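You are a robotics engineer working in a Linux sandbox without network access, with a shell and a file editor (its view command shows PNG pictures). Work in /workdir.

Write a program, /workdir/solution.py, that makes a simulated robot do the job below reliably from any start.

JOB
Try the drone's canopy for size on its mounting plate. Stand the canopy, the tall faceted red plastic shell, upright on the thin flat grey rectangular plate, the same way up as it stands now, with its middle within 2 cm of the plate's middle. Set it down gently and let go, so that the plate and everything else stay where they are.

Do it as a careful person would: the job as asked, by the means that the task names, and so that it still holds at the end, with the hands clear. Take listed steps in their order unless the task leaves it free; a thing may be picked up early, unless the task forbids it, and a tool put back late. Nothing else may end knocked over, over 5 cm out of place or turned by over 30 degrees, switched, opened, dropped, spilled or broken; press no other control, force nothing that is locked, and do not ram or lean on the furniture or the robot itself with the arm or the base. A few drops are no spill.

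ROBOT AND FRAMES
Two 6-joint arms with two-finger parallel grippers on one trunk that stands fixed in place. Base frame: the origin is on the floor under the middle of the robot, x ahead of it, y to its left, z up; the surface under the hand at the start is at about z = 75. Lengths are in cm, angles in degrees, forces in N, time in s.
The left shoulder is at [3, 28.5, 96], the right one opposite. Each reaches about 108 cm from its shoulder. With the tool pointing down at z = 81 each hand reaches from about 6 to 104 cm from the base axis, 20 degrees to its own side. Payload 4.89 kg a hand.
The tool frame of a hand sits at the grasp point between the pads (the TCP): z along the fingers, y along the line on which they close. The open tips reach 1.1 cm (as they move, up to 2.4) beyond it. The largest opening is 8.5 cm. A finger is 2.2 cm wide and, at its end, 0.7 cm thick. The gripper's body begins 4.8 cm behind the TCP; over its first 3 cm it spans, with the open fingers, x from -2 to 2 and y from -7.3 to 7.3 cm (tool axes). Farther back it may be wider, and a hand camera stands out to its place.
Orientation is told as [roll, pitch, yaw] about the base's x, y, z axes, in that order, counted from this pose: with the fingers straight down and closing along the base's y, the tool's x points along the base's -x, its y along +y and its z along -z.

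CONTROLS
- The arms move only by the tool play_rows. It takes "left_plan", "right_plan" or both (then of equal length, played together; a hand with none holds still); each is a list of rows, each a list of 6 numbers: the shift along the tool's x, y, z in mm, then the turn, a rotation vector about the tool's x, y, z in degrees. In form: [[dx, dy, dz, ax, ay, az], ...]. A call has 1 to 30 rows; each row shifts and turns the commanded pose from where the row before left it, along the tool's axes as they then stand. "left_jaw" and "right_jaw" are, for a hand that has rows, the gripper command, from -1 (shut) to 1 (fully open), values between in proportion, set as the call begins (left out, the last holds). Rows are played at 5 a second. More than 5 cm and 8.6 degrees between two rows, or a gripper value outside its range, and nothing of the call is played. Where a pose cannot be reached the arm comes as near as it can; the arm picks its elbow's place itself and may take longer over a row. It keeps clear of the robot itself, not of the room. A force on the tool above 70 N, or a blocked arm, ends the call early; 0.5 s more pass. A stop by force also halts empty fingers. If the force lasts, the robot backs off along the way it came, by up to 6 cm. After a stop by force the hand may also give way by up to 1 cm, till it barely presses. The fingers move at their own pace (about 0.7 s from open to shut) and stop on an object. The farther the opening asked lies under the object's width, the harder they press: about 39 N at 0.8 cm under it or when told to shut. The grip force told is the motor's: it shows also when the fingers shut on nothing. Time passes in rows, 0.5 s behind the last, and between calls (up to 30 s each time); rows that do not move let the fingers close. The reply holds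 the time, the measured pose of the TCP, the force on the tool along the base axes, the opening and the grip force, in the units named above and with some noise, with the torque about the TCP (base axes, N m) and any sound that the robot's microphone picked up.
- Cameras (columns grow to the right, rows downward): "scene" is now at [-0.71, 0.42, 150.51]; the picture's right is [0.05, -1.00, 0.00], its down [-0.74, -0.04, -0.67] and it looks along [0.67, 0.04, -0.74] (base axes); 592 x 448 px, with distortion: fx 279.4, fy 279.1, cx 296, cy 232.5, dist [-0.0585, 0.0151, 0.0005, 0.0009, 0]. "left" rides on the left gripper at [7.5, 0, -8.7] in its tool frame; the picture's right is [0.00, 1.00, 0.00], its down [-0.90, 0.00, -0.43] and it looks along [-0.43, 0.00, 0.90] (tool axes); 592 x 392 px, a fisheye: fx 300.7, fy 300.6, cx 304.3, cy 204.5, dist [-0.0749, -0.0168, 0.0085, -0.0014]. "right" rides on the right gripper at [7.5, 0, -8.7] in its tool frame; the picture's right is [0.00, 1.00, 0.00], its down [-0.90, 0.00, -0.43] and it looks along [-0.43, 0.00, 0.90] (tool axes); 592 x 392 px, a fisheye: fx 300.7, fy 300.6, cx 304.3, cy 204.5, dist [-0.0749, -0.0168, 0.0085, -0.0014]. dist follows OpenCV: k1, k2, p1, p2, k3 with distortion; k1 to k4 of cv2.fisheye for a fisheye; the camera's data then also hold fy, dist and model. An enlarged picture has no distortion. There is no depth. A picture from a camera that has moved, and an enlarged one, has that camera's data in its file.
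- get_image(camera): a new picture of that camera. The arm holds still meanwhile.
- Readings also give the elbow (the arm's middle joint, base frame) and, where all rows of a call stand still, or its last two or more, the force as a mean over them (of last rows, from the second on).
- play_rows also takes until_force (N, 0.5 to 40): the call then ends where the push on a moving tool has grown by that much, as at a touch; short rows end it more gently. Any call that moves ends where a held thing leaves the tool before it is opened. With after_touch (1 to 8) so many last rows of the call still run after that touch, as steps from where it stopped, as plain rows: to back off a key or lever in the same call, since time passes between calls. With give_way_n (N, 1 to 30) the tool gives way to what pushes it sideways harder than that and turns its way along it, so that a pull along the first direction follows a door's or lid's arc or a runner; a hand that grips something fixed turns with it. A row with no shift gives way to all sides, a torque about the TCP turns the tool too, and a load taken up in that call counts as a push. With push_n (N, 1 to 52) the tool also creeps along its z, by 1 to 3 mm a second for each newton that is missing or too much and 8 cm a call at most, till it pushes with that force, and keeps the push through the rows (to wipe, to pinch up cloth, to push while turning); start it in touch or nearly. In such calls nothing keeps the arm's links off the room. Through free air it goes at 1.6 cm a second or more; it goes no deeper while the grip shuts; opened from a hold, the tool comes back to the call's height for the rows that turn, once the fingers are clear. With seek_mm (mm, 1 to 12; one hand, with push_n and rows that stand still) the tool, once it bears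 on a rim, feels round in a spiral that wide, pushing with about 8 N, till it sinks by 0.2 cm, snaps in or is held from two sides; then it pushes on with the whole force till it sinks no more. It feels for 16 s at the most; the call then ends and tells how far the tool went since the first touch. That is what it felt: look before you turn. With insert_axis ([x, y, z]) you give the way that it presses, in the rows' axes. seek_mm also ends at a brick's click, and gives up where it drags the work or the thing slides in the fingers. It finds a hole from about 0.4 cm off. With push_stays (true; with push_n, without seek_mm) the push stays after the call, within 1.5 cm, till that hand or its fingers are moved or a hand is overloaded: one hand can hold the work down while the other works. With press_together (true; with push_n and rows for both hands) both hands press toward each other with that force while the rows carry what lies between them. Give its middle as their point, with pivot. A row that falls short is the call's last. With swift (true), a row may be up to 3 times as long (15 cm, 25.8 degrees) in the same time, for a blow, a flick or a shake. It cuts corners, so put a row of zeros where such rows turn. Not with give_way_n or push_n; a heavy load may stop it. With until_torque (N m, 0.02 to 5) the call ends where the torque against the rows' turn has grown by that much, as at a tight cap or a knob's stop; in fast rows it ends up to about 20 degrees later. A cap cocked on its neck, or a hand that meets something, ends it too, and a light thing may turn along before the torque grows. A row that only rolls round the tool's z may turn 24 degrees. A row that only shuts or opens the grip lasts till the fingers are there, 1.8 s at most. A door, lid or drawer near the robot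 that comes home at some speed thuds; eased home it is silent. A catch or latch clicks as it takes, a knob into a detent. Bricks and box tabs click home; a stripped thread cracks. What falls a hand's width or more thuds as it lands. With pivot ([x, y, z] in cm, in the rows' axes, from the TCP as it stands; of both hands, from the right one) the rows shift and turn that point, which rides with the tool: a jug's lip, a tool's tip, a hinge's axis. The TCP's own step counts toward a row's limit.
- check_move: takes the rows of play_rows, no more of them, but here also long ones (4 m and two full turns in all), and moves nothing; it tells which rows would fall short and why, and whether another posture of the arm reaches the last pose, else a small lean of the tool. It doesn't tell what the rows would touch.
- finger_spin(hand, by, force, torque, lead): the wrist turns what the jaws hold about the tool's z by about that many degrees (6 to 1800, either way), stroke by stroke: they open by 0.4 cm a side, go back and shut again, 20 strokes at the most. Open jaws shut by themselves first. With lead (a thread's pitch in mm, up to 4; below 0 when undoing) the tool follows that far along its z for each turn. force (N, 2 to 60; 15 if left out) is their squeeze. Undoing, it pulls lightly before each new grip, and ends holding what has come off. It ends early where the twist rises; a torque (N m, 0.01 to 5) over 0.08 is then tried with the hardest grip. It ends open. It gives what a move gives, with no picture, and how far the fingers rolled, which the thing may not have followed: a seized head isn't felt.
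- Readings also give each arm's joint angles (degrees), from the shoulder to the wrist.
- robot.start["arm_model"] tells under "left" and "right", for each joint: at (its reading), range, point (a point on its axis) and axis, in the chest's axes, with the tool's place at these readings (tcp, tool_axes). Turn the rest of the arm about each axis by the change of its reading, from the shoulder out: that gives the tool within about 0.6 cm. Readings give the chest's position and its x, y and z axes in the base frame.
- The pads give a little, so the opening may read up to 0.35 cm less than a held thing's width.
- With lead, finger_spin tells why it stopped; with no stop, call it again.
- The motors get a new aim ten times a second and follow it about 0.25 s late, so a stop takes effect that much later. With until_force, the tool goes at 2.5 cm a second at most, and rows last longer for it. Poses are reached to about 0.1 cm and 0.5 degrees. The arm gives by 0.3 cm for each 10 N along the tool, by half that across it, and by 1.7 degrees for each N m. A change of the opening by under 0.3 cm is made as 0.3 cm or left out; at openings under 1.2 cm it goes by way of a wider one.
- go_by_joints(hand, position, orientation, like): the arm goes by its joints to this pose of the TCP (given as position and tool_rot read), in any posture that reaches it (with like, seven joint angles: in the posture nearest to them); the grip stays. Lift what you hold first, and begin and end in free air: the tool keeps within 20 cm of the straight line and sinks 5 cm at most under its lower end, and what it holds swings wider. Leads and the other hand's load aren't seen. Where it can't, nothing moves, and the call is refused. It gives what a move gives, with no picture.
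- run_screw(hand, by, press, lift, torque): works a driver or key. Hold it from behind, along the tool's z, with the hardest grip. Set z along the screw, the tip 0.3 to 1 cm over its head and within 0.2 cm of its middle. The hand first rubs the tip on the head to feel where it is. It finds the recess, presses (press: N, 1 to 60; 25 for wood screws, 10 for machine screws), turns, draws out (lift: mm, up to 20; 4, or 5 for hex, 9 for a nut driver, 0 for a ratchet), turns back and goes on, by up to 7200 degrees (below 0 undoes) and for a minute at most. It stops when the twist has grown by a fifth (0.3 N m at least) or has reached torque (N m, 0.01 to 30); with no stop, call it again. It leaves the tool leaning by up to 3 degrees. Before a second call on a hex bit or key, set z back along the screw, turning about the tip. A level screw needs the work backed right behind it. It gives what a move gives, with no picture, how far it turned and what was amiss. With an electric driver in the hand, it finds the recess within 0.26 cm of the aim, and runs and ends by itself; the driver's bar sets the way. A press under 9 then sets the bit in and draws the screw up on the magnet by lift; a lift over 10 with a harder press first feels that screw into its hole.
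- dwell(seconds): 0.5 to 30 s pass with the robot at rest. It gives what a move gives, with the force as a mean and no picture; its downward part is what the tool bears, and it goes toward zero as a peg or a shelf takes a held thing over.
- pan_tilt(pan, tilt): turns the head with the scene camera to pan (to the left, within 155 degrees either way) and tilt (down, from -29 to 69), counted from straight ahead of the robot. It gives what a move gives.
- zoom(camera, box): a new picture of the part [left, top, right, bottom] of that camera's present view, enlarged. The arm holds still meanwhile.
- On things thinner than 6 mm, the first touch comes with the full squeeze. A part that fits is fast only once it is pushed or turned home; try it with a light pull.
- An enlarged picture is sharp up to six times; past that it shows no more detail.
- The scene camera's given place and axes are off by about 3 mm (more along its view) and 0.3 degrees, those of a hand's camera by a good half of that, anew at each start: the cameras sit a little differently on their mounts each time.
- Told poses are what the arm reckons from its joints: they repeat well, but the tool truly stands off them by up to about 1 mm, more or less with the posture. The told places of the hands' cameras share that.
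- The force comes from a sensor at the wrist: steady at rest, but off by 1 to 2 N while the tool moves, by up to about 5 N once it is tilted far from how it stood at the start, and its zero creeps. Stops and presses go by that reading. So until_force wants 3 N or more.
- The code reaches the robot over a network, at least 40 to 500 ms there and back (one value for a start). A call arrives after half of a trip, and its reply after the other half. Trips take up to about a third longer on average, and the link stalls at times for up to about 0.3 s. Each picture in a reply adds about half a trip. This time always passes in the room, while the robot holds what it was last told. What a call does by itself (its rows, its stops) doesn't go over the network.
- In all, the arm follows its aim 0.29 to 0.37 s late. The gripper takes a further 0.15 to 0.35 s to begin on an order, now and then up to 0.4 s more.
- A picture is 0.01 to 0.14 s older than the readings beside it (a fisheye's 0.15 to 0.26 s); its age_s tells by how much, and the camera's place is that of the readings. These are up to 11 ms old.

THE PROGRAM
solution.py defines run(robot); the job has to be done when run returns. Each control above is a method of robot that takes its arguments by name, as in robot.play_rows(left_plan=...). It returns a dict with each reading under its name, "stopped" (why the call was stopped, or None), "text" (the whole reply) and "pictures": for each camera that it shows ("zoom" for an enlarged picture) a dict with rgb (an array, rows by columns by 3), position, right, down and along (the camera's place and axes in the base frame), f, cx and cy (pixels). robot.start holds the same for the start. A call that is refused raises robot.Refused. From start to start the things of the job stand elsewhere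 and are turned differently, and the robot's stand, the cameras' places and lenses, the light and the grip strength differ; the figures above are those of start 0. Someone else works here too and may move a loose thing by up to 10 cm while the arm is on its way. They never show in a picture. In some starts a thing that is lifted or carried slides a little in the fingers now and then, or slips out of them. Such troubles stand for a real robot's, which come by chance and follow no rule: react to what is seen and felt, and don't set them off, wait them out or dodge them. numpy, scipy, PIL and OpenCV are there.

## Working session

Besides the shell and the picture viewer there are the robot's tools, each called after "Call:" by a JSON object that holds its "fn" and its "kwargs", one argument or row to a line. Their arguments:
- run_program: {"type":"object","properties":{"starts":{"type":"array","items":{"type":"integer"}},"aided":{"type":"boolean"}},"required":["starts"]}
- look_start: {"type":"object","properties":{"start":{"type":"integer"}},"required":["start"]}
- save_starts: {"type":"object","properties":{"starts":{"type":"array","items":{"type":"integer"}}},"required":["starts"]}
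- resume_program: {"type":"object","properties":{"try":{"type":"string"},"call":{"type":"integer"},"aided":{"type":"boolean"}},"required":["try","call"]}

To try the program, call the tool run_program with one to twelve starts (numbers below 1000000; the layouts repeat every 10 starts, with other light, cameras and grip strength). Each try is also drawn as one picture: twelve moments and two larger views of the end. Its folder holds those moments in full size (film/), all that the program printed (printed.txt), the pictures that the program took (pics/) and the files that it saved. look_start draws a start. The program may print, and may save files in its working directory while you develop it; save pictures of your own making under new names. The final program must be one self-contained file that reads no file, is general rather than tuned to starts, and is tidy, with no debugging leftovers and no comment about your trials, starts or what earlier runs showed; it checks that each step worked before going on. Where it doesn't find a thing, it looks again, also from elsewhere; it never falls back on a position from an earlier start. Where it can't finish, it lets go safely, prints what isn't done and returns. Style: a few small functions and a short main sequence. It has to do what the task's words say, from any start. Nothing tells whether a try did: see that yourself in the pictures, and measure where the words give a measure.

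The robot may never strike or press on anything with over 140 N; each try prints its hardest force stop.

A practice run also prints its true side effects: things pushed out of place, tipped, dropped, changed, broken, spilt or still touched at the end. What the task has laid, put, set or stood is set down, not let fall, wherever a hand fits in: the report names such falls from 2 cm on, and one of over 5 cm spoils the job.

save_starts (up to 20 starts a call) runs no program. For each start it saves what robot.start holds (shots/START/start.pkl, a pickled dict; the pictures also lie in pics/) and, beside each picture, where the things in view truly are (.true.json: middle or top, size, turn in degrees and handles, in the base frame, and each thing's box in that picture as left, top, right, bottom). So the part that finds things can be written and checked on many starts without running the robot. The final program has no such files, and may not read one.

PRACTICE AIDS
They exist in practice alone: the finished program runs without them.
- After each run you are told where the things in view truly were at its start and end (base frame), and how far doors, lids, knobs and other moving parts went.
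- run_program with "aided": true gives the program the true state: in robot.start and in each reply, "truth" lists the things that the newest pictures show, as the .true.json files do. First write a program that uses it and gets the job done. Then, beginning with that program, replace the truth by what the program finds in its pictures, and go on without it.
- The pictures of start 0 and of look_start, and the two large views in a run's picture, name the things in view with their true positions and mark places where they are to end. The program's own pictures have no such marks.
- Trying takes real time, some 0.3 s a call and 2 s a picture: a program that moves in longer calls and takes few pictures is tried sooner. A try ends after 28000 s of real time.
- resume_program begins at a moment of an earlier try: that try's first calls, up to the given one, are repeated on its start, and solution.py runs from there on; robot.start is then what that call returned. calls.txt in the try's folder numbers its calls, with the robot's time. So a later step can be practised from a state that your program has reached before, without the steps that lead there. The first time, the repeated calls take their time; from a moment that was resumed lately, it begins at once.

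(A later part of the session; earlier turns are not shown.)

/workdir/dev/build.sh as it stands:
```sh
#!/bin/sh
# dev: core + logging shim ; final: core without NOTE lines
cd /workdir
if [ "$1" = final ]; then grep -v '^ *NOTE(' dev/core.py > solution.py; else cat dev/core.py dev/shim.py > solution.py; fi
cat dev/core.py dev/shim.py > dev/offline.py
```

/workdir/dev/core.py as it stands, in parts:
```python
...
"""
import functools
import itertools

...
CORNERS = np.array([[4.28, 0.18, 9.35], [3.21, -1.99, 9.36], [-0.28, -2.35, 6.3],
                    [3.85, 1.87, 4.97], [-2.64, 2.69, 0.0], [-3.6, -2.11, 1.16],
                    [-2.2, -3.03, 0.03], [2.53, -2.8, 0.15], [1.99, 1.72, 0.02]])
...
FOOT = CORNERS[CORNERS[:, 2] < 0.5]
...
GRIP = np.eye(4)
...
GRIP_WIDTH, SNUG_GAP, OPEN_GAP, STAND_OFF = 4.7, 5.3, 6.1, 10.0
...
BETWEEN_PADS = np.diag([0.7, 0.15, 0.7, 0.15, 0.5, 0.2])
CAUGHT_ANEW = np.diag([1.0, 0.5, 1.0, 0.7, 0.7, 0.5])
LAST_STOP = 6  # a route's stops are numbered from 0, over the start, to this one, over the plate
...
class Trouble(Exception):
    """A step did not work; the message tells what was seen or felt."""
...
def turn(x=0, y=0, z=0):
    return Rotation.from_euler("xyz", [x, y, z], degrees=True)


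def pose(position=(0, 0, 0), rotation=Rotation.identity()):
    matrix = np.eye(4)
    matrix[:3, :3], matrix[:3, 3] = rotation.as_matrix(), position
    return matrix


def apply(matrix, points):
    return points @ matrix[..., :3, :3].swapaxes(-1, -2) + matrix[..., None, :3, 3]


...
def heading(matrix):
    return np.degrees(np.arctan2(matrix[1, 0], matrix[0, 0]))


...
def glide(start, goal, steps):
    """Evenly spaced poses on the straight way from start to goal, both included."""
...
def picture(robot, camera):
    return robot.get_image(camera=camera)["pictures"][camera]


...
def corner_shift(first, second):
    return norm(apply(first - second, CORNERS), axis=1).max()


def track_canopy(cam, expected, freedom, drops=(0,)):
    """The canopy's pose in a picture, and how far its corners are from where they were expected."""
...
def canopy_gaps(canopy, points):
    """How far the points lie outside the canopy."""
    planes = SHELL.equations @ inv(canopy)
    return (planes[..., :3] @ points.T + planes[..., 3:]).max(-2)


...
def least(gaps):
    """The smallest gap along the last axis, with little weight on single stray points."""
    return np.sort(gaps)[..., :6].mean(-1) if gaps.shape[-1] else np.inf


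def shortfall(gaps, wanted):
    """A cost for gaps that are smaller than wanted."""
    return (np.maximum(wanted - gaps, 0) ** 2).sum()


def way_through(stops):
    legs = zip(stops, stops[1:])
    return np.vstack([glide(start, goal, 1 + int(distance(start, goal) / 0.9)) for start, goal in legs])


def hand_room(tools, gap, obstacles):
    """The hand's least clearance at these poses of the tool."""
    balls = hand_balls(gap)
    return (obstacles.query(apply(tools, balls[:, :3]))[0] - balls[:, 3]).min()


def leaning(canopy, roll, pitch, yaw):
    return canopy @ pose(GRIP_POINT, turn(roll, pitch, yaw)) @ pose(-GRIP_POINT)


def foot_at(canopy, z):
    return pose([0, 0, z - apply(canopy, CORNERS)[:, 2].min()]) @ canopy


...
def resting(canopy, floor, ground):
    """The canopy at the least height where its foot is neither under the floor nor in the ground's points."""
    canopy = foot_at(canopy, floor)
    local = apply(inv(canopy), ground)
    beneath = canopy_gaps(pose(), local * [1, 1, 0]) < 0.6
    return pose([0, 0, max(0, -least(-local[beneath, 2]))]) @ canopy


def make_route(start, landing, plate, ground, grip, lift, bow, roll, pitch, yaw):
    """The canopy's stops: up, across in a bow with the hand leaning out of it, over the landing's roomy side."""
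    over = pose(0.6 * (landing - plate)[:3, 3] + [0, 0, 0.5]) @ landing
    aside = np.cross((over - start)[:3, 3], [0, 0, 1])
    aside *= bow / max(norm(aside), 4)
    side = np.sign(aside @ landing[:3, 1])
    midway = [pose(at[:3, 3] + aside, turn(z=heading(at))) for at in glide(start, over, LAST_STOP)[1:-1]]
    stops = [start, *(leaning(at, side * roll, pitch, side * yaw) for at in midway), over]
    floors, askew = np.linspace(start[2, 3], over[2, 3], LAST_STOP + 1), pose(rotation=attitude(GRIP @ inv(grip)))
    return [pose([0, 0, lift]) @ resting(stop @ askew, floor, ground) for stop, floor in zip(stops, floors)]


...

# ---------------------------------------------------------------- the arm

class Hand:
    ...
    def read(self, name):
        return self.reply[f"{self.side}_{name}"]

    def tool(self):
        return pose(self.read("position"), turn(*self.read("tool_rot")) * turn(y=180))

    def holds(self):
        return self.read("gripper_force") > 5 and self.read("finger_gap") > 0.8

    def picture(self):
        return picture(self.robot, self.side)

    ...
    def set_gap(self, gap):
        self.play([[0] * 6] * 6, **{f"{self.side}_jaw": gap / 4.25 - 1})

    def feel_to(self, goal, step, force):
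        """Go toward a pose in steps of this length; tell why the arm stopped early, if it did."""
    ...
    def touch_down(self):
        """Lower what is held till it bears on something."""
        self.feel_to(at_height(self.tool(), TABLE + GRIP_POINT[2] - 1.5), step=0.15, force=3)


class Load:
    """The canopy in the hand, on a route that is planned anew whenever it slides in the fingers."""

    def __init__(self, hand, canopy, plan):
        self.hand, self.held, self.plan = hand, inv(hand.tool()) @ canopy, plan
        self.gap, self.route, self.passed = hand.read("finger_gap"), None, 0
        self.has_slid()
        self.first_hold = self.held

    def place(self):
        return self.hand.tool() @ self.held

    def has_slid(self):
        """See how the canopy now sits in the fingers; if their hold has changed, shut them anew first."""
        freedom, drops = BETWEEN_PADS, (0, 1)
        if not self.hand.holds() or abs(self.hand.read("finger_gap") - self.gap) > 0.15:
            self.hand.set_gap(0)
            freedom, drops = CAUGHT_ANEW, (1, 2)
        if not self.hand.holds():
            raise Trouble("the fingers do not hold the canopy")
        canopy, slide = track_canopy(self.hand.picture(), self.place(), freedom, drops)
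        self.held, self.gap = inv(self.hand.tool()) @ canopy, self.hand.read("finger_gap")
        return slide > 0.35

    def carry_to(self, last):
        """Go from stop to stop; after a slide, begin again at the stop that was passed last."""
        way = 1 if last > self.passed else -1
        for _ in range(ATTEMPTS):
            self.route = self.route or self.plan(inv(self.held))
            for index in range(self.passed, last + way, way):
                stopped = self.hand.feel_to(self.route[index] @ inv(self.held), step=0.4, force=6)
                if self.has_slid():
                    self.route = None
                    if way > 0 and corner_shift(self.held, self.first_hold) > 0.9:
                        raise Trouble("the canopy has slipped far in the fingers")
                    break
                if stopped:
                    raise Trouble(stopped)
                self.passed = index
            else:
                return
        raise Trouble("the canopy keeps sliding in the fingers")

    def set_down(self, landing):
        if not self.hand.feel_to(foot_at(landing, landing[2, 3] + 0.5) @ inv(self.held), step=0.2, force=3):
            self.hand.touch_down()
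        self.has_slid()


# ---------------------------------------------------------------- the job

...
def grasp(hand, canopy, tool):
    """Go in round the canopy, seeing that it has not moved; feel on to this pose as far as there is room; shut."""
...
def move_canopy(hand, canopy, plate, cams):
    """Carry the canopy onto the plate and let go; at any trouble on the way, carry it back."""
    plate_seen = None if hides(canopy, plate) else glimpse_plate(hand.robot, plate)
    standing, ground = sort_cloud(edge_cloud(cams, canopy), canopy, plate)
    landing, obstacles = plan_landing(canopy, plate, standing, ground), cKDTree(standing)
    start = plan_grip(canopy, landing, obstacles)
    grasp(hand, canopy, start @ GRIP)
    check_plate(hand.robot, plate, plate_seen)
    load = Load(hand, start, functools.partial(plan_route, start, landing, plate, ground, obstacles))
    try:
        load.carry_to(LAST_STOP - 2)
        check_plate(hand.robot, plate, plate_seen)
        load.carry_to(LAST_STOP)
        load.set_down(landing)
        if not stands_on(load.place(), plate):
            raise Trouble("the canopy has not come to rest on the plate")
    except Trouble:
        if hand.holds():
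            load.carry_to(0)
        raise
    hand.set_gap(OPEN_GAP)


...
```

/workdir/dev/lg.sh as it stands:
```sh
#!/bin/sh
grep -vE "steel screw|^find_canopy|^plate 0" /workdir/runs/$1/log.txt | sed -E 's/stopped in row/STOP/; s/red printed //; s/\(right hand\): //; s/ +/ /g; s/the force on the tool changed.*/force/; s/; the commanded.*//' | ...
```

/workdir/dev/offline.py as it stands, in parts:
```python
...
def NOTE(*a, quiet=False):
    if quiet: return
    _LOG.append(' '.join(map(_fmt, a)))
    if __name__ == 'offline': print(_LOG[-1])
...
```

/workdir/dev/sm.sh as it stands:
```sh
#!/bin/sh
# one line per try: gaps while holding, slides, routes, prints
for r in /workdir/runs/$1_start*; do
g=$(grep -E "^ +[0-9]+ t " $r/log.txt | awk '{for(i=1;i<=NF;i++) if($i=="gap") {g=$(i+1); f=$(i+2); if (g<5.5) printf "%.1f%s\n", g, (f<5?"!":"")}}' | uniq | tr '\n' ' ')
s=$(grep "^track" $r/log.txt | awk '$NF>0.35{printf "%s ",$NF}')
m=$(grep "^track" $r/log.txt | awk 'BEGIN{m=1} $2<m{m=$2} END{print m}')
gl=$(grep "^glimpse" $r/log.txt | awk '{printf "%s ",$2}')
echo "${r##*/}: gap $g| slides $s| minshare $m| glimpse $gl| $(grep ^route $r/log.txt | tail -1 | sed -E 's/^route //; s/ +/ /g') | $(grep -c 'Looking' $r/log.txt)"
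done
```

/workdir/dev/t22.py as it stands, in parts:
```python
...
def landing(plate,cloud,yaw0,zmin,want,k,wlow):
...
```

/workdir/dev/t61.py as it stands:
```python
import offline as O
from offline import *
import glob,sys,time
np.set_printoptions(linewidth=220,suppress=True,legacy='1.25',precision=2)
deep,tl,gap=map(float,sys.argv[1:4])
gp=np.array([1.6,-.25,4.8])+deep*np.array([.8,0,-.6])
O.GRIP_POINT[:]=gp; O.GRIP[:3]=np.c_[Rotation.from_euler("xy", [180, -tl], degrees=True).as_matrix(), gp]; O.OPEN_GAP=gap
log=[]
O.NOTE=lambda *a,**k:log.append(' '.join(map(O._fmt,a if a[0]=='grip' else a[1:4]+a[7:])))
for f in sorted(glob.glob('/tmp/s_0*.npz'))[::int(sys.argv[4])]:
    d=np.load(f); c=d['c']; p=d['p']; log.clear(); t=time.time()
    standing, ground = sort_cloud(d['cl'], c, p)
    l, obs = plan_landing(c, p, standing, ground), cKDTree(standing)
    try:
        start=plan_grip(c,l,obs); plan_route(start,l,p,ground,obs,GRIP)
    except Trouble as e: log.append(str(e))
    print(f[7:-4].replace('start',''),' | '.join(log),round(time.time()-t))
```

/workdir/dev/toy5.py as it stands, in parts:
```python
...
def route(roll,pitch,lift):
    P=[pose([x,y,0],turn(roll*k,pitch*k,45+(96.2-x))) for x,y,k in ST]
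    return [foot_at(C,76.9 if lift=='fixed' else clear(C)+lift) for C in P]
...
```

View /tmp/m.png

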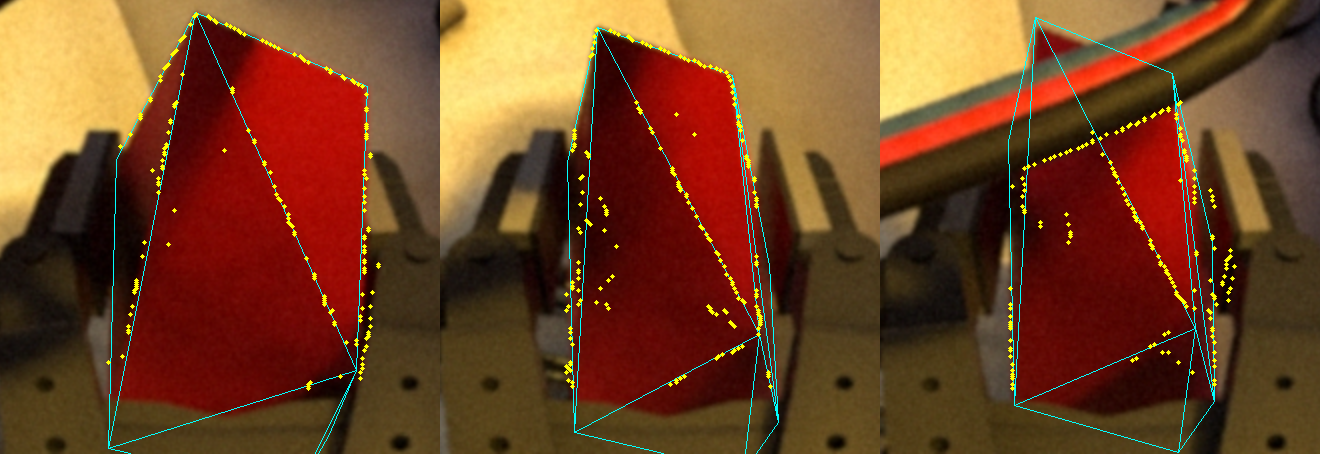

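```bash
cd /workdir/dev; python - <<'EOF'
s=open('core.py').read()
def rep(a,b):
    global s
    assert s.count(a)==1,a
    s=s.replace(a,b)
rep("import functools\n","")
old=s[s.index('def make_route('):s.index('# ---------------------------------------------------------------- the arm')]
rep(old,'''def make_route(start, landing, plate, ground, lift, bow, roll, pitch, yaw):
    """The canopy's stops: up, across in a bow with the hand leaning out of it, over the landing's roomy side."""
    over = pose(0.6 * (landing - plate)[:3, 3] + [0, 0, 0.5]) @ landing
    aside = np.cross((over - start)[:3, 3], [0, 0, 1])
    aside *= bow / max(norm(aside), 4)
    side = np.sign(aside @ landing[:3, 1])
    midway = [pose(at[:3, 3] + aside, turn(z=heading(at))) for at in glide(start, over, LAST_STOP)[1:-1]]
    stops = [start, *(leaning(at, side * roll, pitch, side * yaw) for at in midway), over]
    floors = np.linspace(start[2, 3], over[2, 3], len(stops))
    return [pose([0, 0, lift]) @ resting(stop, floor, ground) for stop, floor in zip(stops, floors)]


def plan_route(start, landing, plate, ground, obstacles):
    """The way to the plate that keeps the canopy low and leads round what stands in between."""
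    def cost(shape):
        lift, bow, roll, pitch, _ = shape
        way = way_through(make_route(start, landing, plate, ground, *shape))[2:]
        crowding = shortfall(canopy_gaps(way, near).min(0), 1)
        crowding += 40 * shortfall(hand_room(way @ GRIP, GRIP_WIDTH, obstacles), 1.1)
        return crowding + 30 * lift + 0.3 * abs(bow) + 0.6 * roll + abs(pitch - 4)

    near = obstacles.data[canopy_gaps(np.array([start, landing]), obstacles.data).min(0) < 5]
    lifts, bows, rolls, pitches, yaws = (0.45, 3.2), np.arange(-4, 4.1, 0.5), (0, 3, 6, 10), (4, 0), (0, 12)
    shape = min(itertools.product(lifts, bows, rolls, pitches, yaws), key=cost)
    NOTE("route", cost(shape), shape, [(least(canopy_gaps(w, near).min(0)).round(2), hand_room(w @ GRIP, GRIP_WIDTH, obstacles).round(2)) for w in [way_through(make_route(start, landing, plate, ground, *shape))[2:]]], "off", (landing - plate)[:2, 3], heading(landing), apply(np.array(make_route(start, landing, plate, ground, *shape)), CORNERS)[..., 2].min(1) - start[2, 3])
    if cost(shape) > 200:
        raise Trouble("no clear way to the plate is seen")
    return make_route(start, landing, plate, ground, *shape)


''')
old=s[s.index('class Load:'):s.index('# ---------------------------------------------------------------- the job')]
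rep(old,'''class Load:
    """The canopy in the hand, watched for slides in the fingers at every stop of its route."""

    def __init__(self, hand, canopy, route):
        self.hand, self.route, self.passed = hand, route, 0
        self.held, self.gap = inv(hand.tool()) @ canopy, hand.read("finger_gap")
        self.has_slid(more_than=0)
        self.first_hold = self.held

    def place(self):
        return self.hand.tool() @ self.held

    def has_slid(self, more_than=0.35):
        """See how the canopy now sits in the fingers; if their hold has changed, shut them anew first."""
        freedom, drops = BETWEEN_PADS, (0, 1)
        if not self.hand.holds() or abs(self.hand.read("finger_gap") - self.gap) > 0.15:
            self.hand.set_gap(0)
            freedom, drops = CAUGHT_ANEW, (0.5, 1.5)
        if not self.hand.holds():
            raise Trouble("the fingers do not hold the canopy")
        self.gap = self.hand.read("finger_gap")
        canopy, slide = track_canopy(self.hand.picture(), self.place(), freedom, drops)
        if slide > more_than:
            self.held = inv(self.hand.tool()) @ canopy
        return slide > more_than

    def tool_at(self, stop):
        """The tool, turned as planned and shifted so that no corner of the foot hangs lower than at the stop."""
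        planned, actual = apply(stop, FOOT), apply(stop @ GRIP @ self.held, FOOT)
        return pose([*(planned - actual).mean(0)[:2], (planned - actual)[:, 2].max()]) @ stop @ GRIP

    def carry_to(self, last):
        """Go from stop to stop, making up for any slide before going on."""
        way = 1 if last > self.passed else -1
        for index in range(self.passed, last + way, way):
            for _ in range(3):
                stopped = self.hand.feel_to(self.tool_at(self.route[index]), step=0.4, force=6)
                if not self.has_slid():
                    break
            if stopped:
                raise Trouble(stopped)
            self.passed = index
            NOTE("stop", index, corner_shift(self.held, self.first_hold))
            if way > 0 and corner_shift(self.held, self.first_hold) > 1.2:
                raise Trouble("the canopy has slipped far in the fingers")

    def set_down(self, landing):
        if not self.hand.feel_to(foot_at(landing, landing[2, 3] + 0.5) @ inv(self.held), step=0.2, force=3):
            self.hand.touch_down()
        self.has_slid()


''')
rep('''    grasp(hand, canopy, start @ GRIP)
''','''    route = plan_route(start, landing, plate, ground, obstacles)
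    grasp(hand, canopy, start @ GRIP)
''')
rep("load = Load(hand, start, functools.partial(plan_route, start, landing, plate, ground, obstacles))","load = Load(hand, start, route)")
open('core.py','w').write(s)
EOF
sed -i 's/plan_route(start,l,p,ground,obs,GRIP)/plan_route(start,l,p,ground,obs)/' t61.py; ./build.sh; cp core.py core_v9.py; python t61.py 1.5 53 6.1 14 | cut -c1-150
```

```text
007_1 grip (0, 0, 0) -0.23 1.45 | 27.08 (0.45, 4.0, 10, 0, 0) [(0.61, 1.01)] [0.45 1.27 1.43 1.62 1.76 1.71 1.82] 4
012_11 grip (0, 0, 0) -0.28 0.62 | 61.33 (0.45, 3.5, 10, 4, 0) [(0.11, 0.99)] [0.59 0.82 1.08 1.36 1.64 1.67 1.65] 4
```

Call:
{"fn": "run_program", "kwargs": {
  "starts": [120,130,105,104,13],
  "aided": true
}}

```text
start 120: the program ran to its end; ended at 182 s after 75 calls; force stops 0; side effects: none; picture: runs/025_start120/film.png
truly, at the start (base frame, cm): red printed canopy middle [96.2, -8.4, 79.7], turned -90.0 degrees; grey mounting plate middle [87.9, -10.2, 75.6], turned -142.0 degrees; red propeller nut middle [63.6, 32.1, 94.7], turned -90.0 degrees; motor bell middle [63.6, 32.1, 92.5], turned to 0.0 degrees (shut 0.0, open 360.0); black power lead middle [72.7, 24.8, 78.1]; red power lead middle [73.2, 24.5, 78.1]; long-nose pliers middle [64.5, 29.4, 75.9], turned -85.0 degrees; pliers handle middle [66.2, 31.0, 75.9], turned to -0.0 degrees (shut 0.0, open 35.0); quadcopter's amber plug middle [71.8, 22.2, 76.7], turned -28.0 degrees; iron cord middle [60.0, -36.3, 75.4]; flight battery's amber socket middle [71.2, 21.0, 76.6], turned -28.0 degrees; quadcopter middle [80.0, 16.4, 83.9], turned -90.0 degrees; black battery lead middle [71.5, 16.7, 78.3]; red battery lead middle [71.7, 16.4, 78.5]; blue spudger middle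 [70.2, 35.7, 75.7], turned -106.0 degrees; flight battery middle [77.4, 14.2, 81.4], turned -90.0 degrees
truly, at the end (base frame, cm): red printed canopy middle [87.1, -10.5, 80.4], turned -85.0 degrees; grey mounting plate middle [87.9, -10.1, 75.6], turned -142.0 degrees; red propeller nut middle [63.6, 32.1, 94.7], turned -90.0 degrees; motor bell middle [63.6, 32.1, 92.5], turned to 0.0 degrees (shut 0.0, open 360.0); red propeller nut middle [96.4, -2.0, 94.7], turned -90.0 degrees; motor bell middle [96.4, -2.0, 92.5], turned to 0.0 degrees (shut 0.0, open 360.0); black power lead middle [72.7, 24.8, 78.1]; red power lead middle [73.2, 24.5, 78.1]; tail light button middle [92.5, -18.6, 78.7], slid to -0.0 (shut 0.0, open 0.2); long-nose pliers middle [64.5, 29.4, 75.9], turned -85.0 degrees; blue painter's tape middle [94.6, -21.0, 80.0], turned -98.0 degrees; pliers handle middle [66.2, 31.0, 75.9], turned to -0.0 degrees (shut 0.0, open 35.0); quadcopter's amber plug middle [71.8, 22.2, 76.7], turned -28.0 degrees; red tail light middle [91.7, -15.3, 77.4], turned -103.0 degrees; flight battery's amber socket middle [71.2, 21.0, 76.6], turned -28.0 degrees; quadcopter middle [80.0, 16.4, 83.9], turned -90.0 degrees
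truly, parts that move: motor bell turns from 0 (shut) to 360 (open) degrees: 0 at the start, 0 to 0 on the way, 0 at the end; pliers handle turns from 0 (shut) to 35 (open) degrees: -0 at the start, -0 to -0 on the way, -0 at the end; motor bell turns from 0 (shut) to 360 (open) degrees: 0 at the start, 0 to 0 on the way, 0 at the end; motor bell turns from 0 (shut) to 360 (open) degrees: 0 at the start, 0 to 0 on the way, 0 at the end; tail light button slides from 0 (shut) to 2 (open) mm: -0 at the start, -0 to -0 on the way, -0 at the end; 9 mm box's left catch turns from 0 (shut) to 80 (open) degrees: -0 at the start, -0 to -0 on the way, -0 at the end; motor bell turns from 0 (shut) to 360 (open) degrees: 0 at the start, 0 to 0 on the way, 0 at the end
Done: the canopy stands on the plate.

start 130: the program ran to its end; ended at 167 s after 72 calls; force stops 0; side effects: none; picture: runs/025_start130/film.png
truly, at the start (base frame, cm): red printed canopy middle [96.2, -8.4, 79.7], turned -90.0 degrees; grey mounting plate middle [87.9, -10.2, 75.6], turned -142.0 degrees; red propeller nut middle [63.6, 32.0, 94.7], turned -90.0 degrees; motor bell middle [63.6, 32.0, 92.5], turned to 0.0 degrees (shut 0.0, open 360.0); quadcopter middle [80.0, 16.4, 83.9], turned -90.0 degrees; iron cord middle [60.0, -36.3, 75.4]; black power lead middle [72.7, 24.8, 78.1]; red power lead middle [73.2, 24.4, 78.1]; quadcopter's amber plug middle [71.8, 22.2, 76.7], turned -28.0 degrees; red battery lead middle [71.7, 16.3, 78.5]; black battery lead middle [71.5, 16.7, 78.3]; flight battery middle [77.4, 14.2, 81.4], turned -90.0 degrees; flight battery's amber socket middle [71.2, 21.0, 76.6], turned -28.0 degrees; pliers handle middle [66.2, 31.0,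 75.9], turned to -0.0 degrees (shut 0.0, open 35.0); long-nose pliers middle [64.5, 29.4, 75.9], turned -85.0 degrees; red propeller nut middle [96.4, 32.0, 94.7], turned -90.0 degrees
truly, at the end (base frame, cm): red printed canopy middle [86.7, -10.4, 80.4], turned -81.0 degrees; grey mounting plate middle [87.9, -10.2, 75.6], turned -142.0 degrees; red propeller nut middle [63.6, 32.0, 94.7], turned -90.0 degrees; motor bell middle [63.6, 32.0, 92.5], turned to 0.0 degrees (shut 0.0, open 360.0); red propeller nut middle [96.4, -2.0, 94.7], turned -90.0 degrees; motor bell middle [96.4, -2.0, 92.5], turned to 0.0 degrees (shut 0.0, open 360.0); tail light button middle [92.5, -18.4, 78.7], slid to -0.0 (shut 0.0, open 0.2); blue painter's tape middle [94.6, -21.0, 80.0], turned -98.0 degrees; red tail light middle [91.5, -15.2, 77.4], turned -100.0 degrees; soldering iron middle [77.0, -13.8, 76.3], turned -136.0 degrees; long steel screw middle [84.6, -7.0, 75.7], turned -50.0 degrees; long steel screw middle [85.1, -6.1, 75.7], turned -47.0 degrees; quadcopter middle [80.0, 16.4, 83.9], turned -90.0 degrees; long steel screw middle [85.1, -5.4, 75.7], turned -44.0 degrees; red propeller nut middle [63.6, -2.0, 94.7], turned -90.0 degrees; long steel screw middle [85.3, -4.7, 75.7], turned -45.0 degrees
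truly, parts that move: motor bell turns from 0 (shut) to 360 (open) degrees: 0 at the start, 0 to 0 on the way, 0 at the end; pliers handle turns from 0 (shut) to 35 (open) degrees: -0 at the start, -0 to -0 on the way, -0 at the end; motor bell turns from 0 (shut) to 360 (open) degrees: 0 at the start, 0 to 0 on the way, 0 at the end; motor bell turns from 0 (shut) to 360 (open) degrees: 0 at the start, 0 to 0 on the way, 0 at the end; tail light button slides from 0 (shut) to 2 (open) mm: -0 at the start, -0 to -0 on the way, -0 at the end; motor bell turns from 0 (shut) to 360 (open) degrees: 0 at the start, 0 to 0 on the way, 0 at the end; 9 mm box's right catch turns from 0 (shut) to 80 (open) degrees: -0 at the start, -0 to -0 on the way, -0 at the end; temperature dial turns from -60 (shut) to 60 (open) degrees: -60 at the start, -60 to -60 on the way, -60 at the end
Done: the canopy stands on the plate.

start 105: the program ran to its end; ended at 258 s after 124 calls; force stops 0; side effects: none; picture: runs/025_start105/film.png
truly, at the start (base frame, cm): red printed canopy middle [96.2, -3.4, 79.7], turned -90.0 degrees; grey mounting plate middle [87.9, -5.2, 75.6], turned -142.0 degrees; red propeller nut middle [63.6, 37.1, 94.7], turned -90.0 degrees; motor bell middle [63.6, 37.1, 92.5], turned to 0.0 degrees (shut 0.0, open 360.0); quadcopter middle [80.0, 21.4, 83.9], turned -90.0 degrees; black power lead middle [72.7, 29.8, 78.1]; red power lead middle [73.2, 29.5, 78.1]; red battery lead middle [71.7, 21.4, 78.5]; black battery lead middle [71.5, 21.7, 78.3]; quadcopter's amber plug middle [71.8, 27.2, 76.7], turned -28.0 degrees; flight battery's amber socket middle [71.2, 26.0, 76.6], turned -28.0 degrees; long-nose pliers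 middle [64.5, 34.4, 75.9], turned -85.0 degrees; pliers handle middle [66.2, 36.0, 75.9], turned to -0.0 degrees (shut 0.0, open 35.0); flight battery middle [77.4, 19.2, 81.4], turned -90.0 degrees; soldering station power button middle [75.7, -46.2, 81.4], slid to -0.0 (shut 0.0, open 0.2); blue spudger middle [70.2, 40.7, 75.7], turned -106.0 degrees
truly, at the end (base frame, cm): red printed canopy middle [87.6, -4.3, 80.4], turned -88.0 degrees; grey mounting plate middle [87.8, -5.2, 75.6], turned -142.0 degrees; red propeller nut middle [63.6, 37.1, 94.7], turned -90.0 degrees; motor bell middle [63.6, 37.1, 92.5], turned to 0.0 degrees (shut 0.0, open 360.0); red propeller nut middle [96.4, 3.0, 94.7], turned -90.0 degrees; motor bell middle [96.4, 3.0, 92.5], turned to 0.0 degrees (shut 0.0, open 360.0); quadcopter middle [80.0, 21.4, 83.9], turned -90.0 degrees; black power lead middle [72.7, 29.8, 78.1]; red power lead middle [73.2, 29.5, 78.1]; red battery lead middle [71.7, 21.4, 78.5]; black battery lead middle [71.5, 21.7, 78.3]; quadcopter's amber plug middle [71.8, 27.2, 76.7], turned -28.0 degrees; flight battery's amber socket middle [71.2, 26.0, 76.6], turned -28.0 degrees; tail light button middle [92.5, -13.4, 78.7], slid to -0.0 (shut 0.0, open 0.2); long-nose pliers middle [64.5, 34.4, 75.9], turned -85.0 degrees; pliers handle middle [66.2, 36.0, 75.9], turned to -0.0 degrees (shut 0.0, open 35.0)
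truly, parts that move: motor bell turns from 0 (shut) to 360 (open) degrees: 0 at the start, 0 to 0 on the way, 0 at the end; pliers handle turns from 0 (shut) to 35 (open) degrees: -0 at the start, -0 to -0 on the way, -0 at the end; soldering station power button slides from 0 (shut) to 2 (open) mm: -0 at the start, -0 to -0 on the way, -0 at the end; motor bell turns from 0 (shut) to 360 (open) degrees: 0 at the start, 0 to 0 on the way, 0 at the end; motor bell turns from 0 (shut) to 360 (open) degrees: 0 at the start, 0 to 0 on the way, 0 at the end; tail light button slides from 0 (shut) to 2 (open) mm: -0 at the start, -0 to -0 on the way, -0 at the end; motor bell turns from 0 (shut) to 360 (open) degrees: 0 at the start, 0 to 0 on the way, 0 at the end
Done: the canopy stands on the plate.

start 104: the program ran to its end; ended at 168 s after 74 calls; force stops 0; side effects: none; picture: runs/025_start104/film.png
truly, at the start (base frame, cm): red printed canopy middle [101.2, -3.4, 79.7], turned -90.0 degrees; grey mounting plate middle [92.9, -5.2, 75.6], turned -142.0 degrees; red propeller nut middle [68.6, 37.0, 94.7], turned -90.0 degrees; motor bell middle [68.6, 37.0, 92.5], turned to 0.0 degrees (shut 0.0, open 360.0); red propeller nut middle [68.6, 3.0, 94.7], turned -90.0 degrees; motor bell middle [68.6, 3.0, 92.5], turned to 0.0 degrees (shut 0.0, open 360.0); spare radio receiver middle [67.0, 5.6, 76.3], turned -63.0 degrees; red battery lead middle [76.7, 21.3, 78.5]; iron cord middle [65.0, -31.3, 75.4]; black battery lead middle [76.5, 21.7, 78.3]; quadcopter middle [85.0, 21.4, 83.9], turned -90.0 degrees; flight battery's amber socket middle [76.2, 26.0, 76.6], turned -28.0 degrees; quadcopter's amber plug middle [76.8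, 27.2, 76.7], turned -28.0 degrees; black power lead middle [77.7, 29.8, 78.1]; red power lead middle [78.2, 29.4, 78.1]; long-nose pliers middle [69.5, 34.4, 75.9], turned -85.0 degrees
truly, at the end (base frame, cm): red printed canopy middle [91.7, -5.6, 80.4], turned -81.0 degrees; grey mounting plate middle [92.9, -5.2, 75.6], turned -142.0 degrees; red propeller nut middle [101.4, 3.0, 94.7], turned -90.0 degrees; red propeller nut middle [68.6, 37.0, 94.7], turned -90.0 degrees; motor bell middle [101.4, 3.0, 92.5], turned to 0.0 degrees (shut 0.0, open 360.0); motor bell middle [68.6, 37.0, 92.5], turned to 0.0 degrees (shut 0.0, open 360.0); red propeller nut middle [68.6, 3.0, 94.7], turned -90.0 degrees; motor bell middle [68.6, 3.0, 92.5], turned to 0.0 degrees (shut 0.0, open 360.0); tail light button middle [97.5, -13.4, 78.7], slid to -0.0 (shut 0.0, open 0.2); blue painter's tape middle [99.6, -16.0, 80.0], turned -98.0 degrees; red tail light middle [96.5, -10.2, 77.4], turned -100.0 degrees; soldering iron middle [82.0, -8.8, 76.3], turned -136.0 degrees; long steel screw middle [89.6, -2.0, 75.7], turned -50.0 degrees; long steel screw middle [90.1, -1.1, 75.7], turned -47.0 degrees; long steel screw middle [90.1, -0.4, 75.7], turned -44.0 degrees; long steel screw middle [90.3, 0.3, 75.7], turned -45.0 degrees
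truly, parts that move: motor bell turns from 0 (shut) to 360 (open) degrees: 0 at the start, 0 to 0 on the way, 0 at the end; motor bell turns from 0 (shut) to 360 (open) degrees: 0 at the start, 0 to 0 on the way, 0 at the end; motor bell turns from 0 (shut) to 360 (open) degrees: 0 at the start, 0 to 0 on the way, 0 at the end; tail light button slides from 0 (shut) to 2 (open) mm: -0 at the start, -0 to -0 on the way, -0 at the end; motor bell turns from 0 (shut) to 360 (open) degrees: 0 at the start, 0 to 0 on the way, 0 at the end; soldering station power button slides from 0 (shut) to 2 (open) mm: -0 at the start, -0 to -0 on the way, -0 at the end
Done: the canopy stands on the plate.

start 13: the program ran to its end; ended at 165 s after 72 calls; force stops 0; side effects: none; picture: runs/025_start13/film.png
truly, at the start (base frame, cm): red printed canopy middle [96.2, -8.4, 79.7], turned -90.0 degrees; grey mounting plate middle [87.9, -10.2, 75.6], turned -142.0 degrees; red propeller nut middle [63.6, 32.1, 94.7], turned -90.0 degrees; motor bell middle [63.6, 32.1, 92.5], turned to 0.0 degrees (shut 0.0, open 360.0); quadcopter middle [80.0, 16.4, 83.9], turned -90.0 degrees; flight battery middle [77.4, 14.2, 81.4], turned -90.0 degrees; red battery lead middle [71.7, 16.4, 78.5]; black battery lead middle [71.5, 16.7, 78.3]; red power lead middle [73.2, 24.5, 78.1]; black power lead middle [72.7, 24.8, 78.1]; quadcopter's amber plug middle [71.8, 22.2, 76.7], turned -28.0 degrees; flight battery's amber socket middle [71.2, 21.0, 76.6], turned -28.0 degrees; white towel middle [77.2, 14.5, 75.4], its own corners [[69.0, 60.0, 75.3], [47.4, -20.9, 75.3], [85.2, -31.0, 75.3], [107.1, 49.9, 75.3]], 98% lying open; pliers handle middle [66.2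, 31.0, 75.9], turned to -0.0 degrees (shut 0.0, open 35.0); red propeller nut middle [63.6, -2.0, 94.7], turned -90.0 degrees; long-nose pliers middle [64.5, 29.4, 75.9], turned -85.0 degrees
truly, at the end (base frame, cm): red printed canopy middle [86.6, -10.4, 80.4], turned -81.0 degrees; grey mounting plate middle [87.9, -10.2, 75.6], turned -142.0 degrees; red propeller nut middle [63.6, 32.1, 94.7], turned -90.0 degrees; motor bell middle [63.6, 32.1, 92.5], turned to 0.0 degrees (shut 0.0, open 360.0); quadcopter middle [80.0, 16.4, 83.9], turned -90.0 degrees; red propeller nut middle [96.4, -2.0, 94.7], turned -90.0 degrees; flight battery middle [77.4, 14.2, 81.4], turned -90.0 degrees; motor bell middle [96.4, -2.0, 92.5], turned to 0.0 degrees (shut 0.0, open 360.0); red battery lead middle [71.7, 16.4, 78.5]; black battery lead middle [71.5, 16.7, 78.3]; red power lead middle [73.2, 24.5, 78.1]; black power lead middle [72.7, 24.8, 78.1]; quadcopter's amber plug middle [71.8, 22.2, 76.7], turned -28.0 degrees; flight battery's amber socket middle [71.2, 21.0, 76.6], turned -28.0 degrees; tail light button middle [92.5, -18.4, 78.7], slid to -0.0 (shut 0.0, open 0.2); blue painter's tape middle [94.6, -21.0, 80.0], turned -98.0 degrees
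truly, parts that move: motor bell turns from 0 (shut) to 360 (open) degrees: 0 at the start, 0 to 0 on the way, 0 at the end; pliers handle turns from 0 (shut) to 35 (open) degrees: -0 at the start, -0 to -0 on the way, -0 at the end; motor bell turns from 0 (shut) to 360 (open) degrees: 0 at the start, 0 to 0 on the way, 0 at the end; motor bell turns from 0 (shut) to 360 (open) degrees: 0 at the start, 0 to 0 on the way, 0 at the end; tail light button slides from 0 (shut) to 2 (open) mm: -0 at the start, -0 to -0 on the way, -0 at the end; motor bell turns from 0 (shut) to 360 (open) degrees: 0 at the start, 0 to 0 on the way, 0 at the end
Done: the canopy stands on the plate.
```

```bash
cd /workdir; dev/sm.sh 025 | cut -c1-120; for s in 120 105; do echo == $s; dev/lg.sh 025_start$s 1,400 | sed -n '/^stop 5/,/^grip\|PRINT/p' | head -24 | cut -c1-100; done
```

```text
025_start104: gap 5.3! 4.8 4.7 | slides 0.48 | minshare 0.75| glimpse 0.98 0.93 0.96 | 28.52 (0.45, 3.5, 10, 4, 0) [(0.5
025_start105: gap 5.3! 4.8 4.6 5.3! 4.8 | slides 0.56 1.23 0.39 | minshare 0.77| glimpse 0.98 0.95 0.93 | 17.35 (0.45, -
025_start120: gap 5.3! 4.8 4.6 | slides 0.38 | minshare 0.74| glimpse 0.97 0.95 0.95 | 24.93 (0.45, 3.5, 10, 4, 0) [(0.3
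025_start13: gap 5.3! 4.8 | slides | minshare 0.78| glimpse 0.97 0.97 0.95 | 27.20 (0.45, 4.0, 10, 4, 0) [(0.55, 0.93)] 
025_start130: gap 5.3! 4.8 4.7 | slides | minshare 0.78| glimpse 0.98 0.98 0.92 | 27.45 (0.45, 3.5, 10, 4, 0) [(0.52, 1.
== 120
stop 5 0.38
 53 t 128.90 [88.91, -8.14, 81.37] F [1.8, 3.8, -1.5] gap 4.60 27.10 
 truth 53 canopy [86.6, -10.2, 81.8] -89.00 4
track 0.76 [ 86.88 -10.45 77.15] [-4. 2.6 45.9] 0.09
stop 6 0.38
 55 t 131.30 [89.35, -8.2, 80.76] F [1.7, 3.5, -1.5] gap 4.60 26.70 
 truth 55 canopy [87.1, -10.5, 81.1] -85.00 0
 truth 55 red tail light [91.7, -15.3, 77.4] -103.00 45
 56 t 133.80 [89.34, -8.14, 80.06] F [2.1, 3.8, 0.2] gap 4.60 27.20 STOP 8 force
 truth 56 canopy [87.1, -10.4, 80.3] -85.00 0
track 0.74 [ 87.45 -10.27 75.68] [-0.7 -0.2 50.1] 0.14
stands_on [-0.78 0.32 -0.26] 0.84 0.22
 58 t 136.90 [89.33, -8.15, 80.06] F [2.1, 3.8, -1.2] gap 6.16 0.10 
 59 t 139.10 [89.33, -8.14, 80.05] F [2.1, 3.6, -1.3] gap 6.16 0.10 
 60 t 144.10 [84.91, -15.06, 85.7] F [1.9, 3.2, -1.7] gap 6.16 0.20 
stands_on [-0.7 0.26 -0.27] 0.74 1.56
PRINT Done: the canopy stands on the plate.
== 105
stop 5 1.08
 54 t 112.80 [87.3, -3.62, 81.69] F [1.1, -0.2, -0.4] gap 4.64 29.80 
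 truth 54 canopy [85.4, -5.6, 82.1] -82.00 4
track 0.84 [86.05 -5.57 77.27] [-4.5 -1.8 52.5] 0.39
 56 t 114.10 [87.36, -3.3, 81.45] F [-0.1, -1.0, -2.0] gap 4.64 30.10 
 truth 56 canopy [85.5, -5.3, 81.8] -82.00 4
track 0.87 [86.09 -5.43 77.21] [-5.5 -0.8 52.4] 0.27
stop 6 0.86
 58 t 116.70 [88.27, -3.37, 80.75] F [0.6, -0.1, -1.4] gap 4.64 30.60 
 truth 58 canopy [86.5, -5.4, 81.2] -79.00 6
 59 t 118.90 [88.27, -3.37, 80.08] F [0.8, -0.9, 0.7] gap 4.64 29.90 STOP 8 force
 truth 59 canopy [86.5, -5.5, 80.6] -79.00 5
 truth 59 grey mounting plate [87.9, -5.2, 75.6] -142.00 3
track 0.83 [86.59 -5.44 75.83] [ 0.2 1.6 54.8] 0.25
stands_on [-1.06 0.48 -0.11] 1.16 0.33
 61 t 121.70 [88.27, -3.38, 80.09] F [0.9, -0.9, -1.4] gap 6.12 0.00 
 truth 61 canopy [86.2, -5.7, 80.4] -80.00 1
 truth 61 grey mounting plate [87.9, -5.2, 75.6] -142.00 1
 62 t 123.70 [88.27, -3.38, 80.09] F [1.3, -1.1, -1.1] gap 6.12 0.00 
 63 t 128.40 [84.51, -10.27, 86.26] F [1.2, -0.8, -1.7] gap 6.12 0.00 
stands_on [-1.64 0.57 -0.11] 1.73 1.19
grip (0, 0, 0) 0.60 1.06
stop 5 0.00
 102 t 210.30 [89.27, -2.03, 80.86] F [1.3, -0.7, -2.0] gap 4.84 34.10 
```

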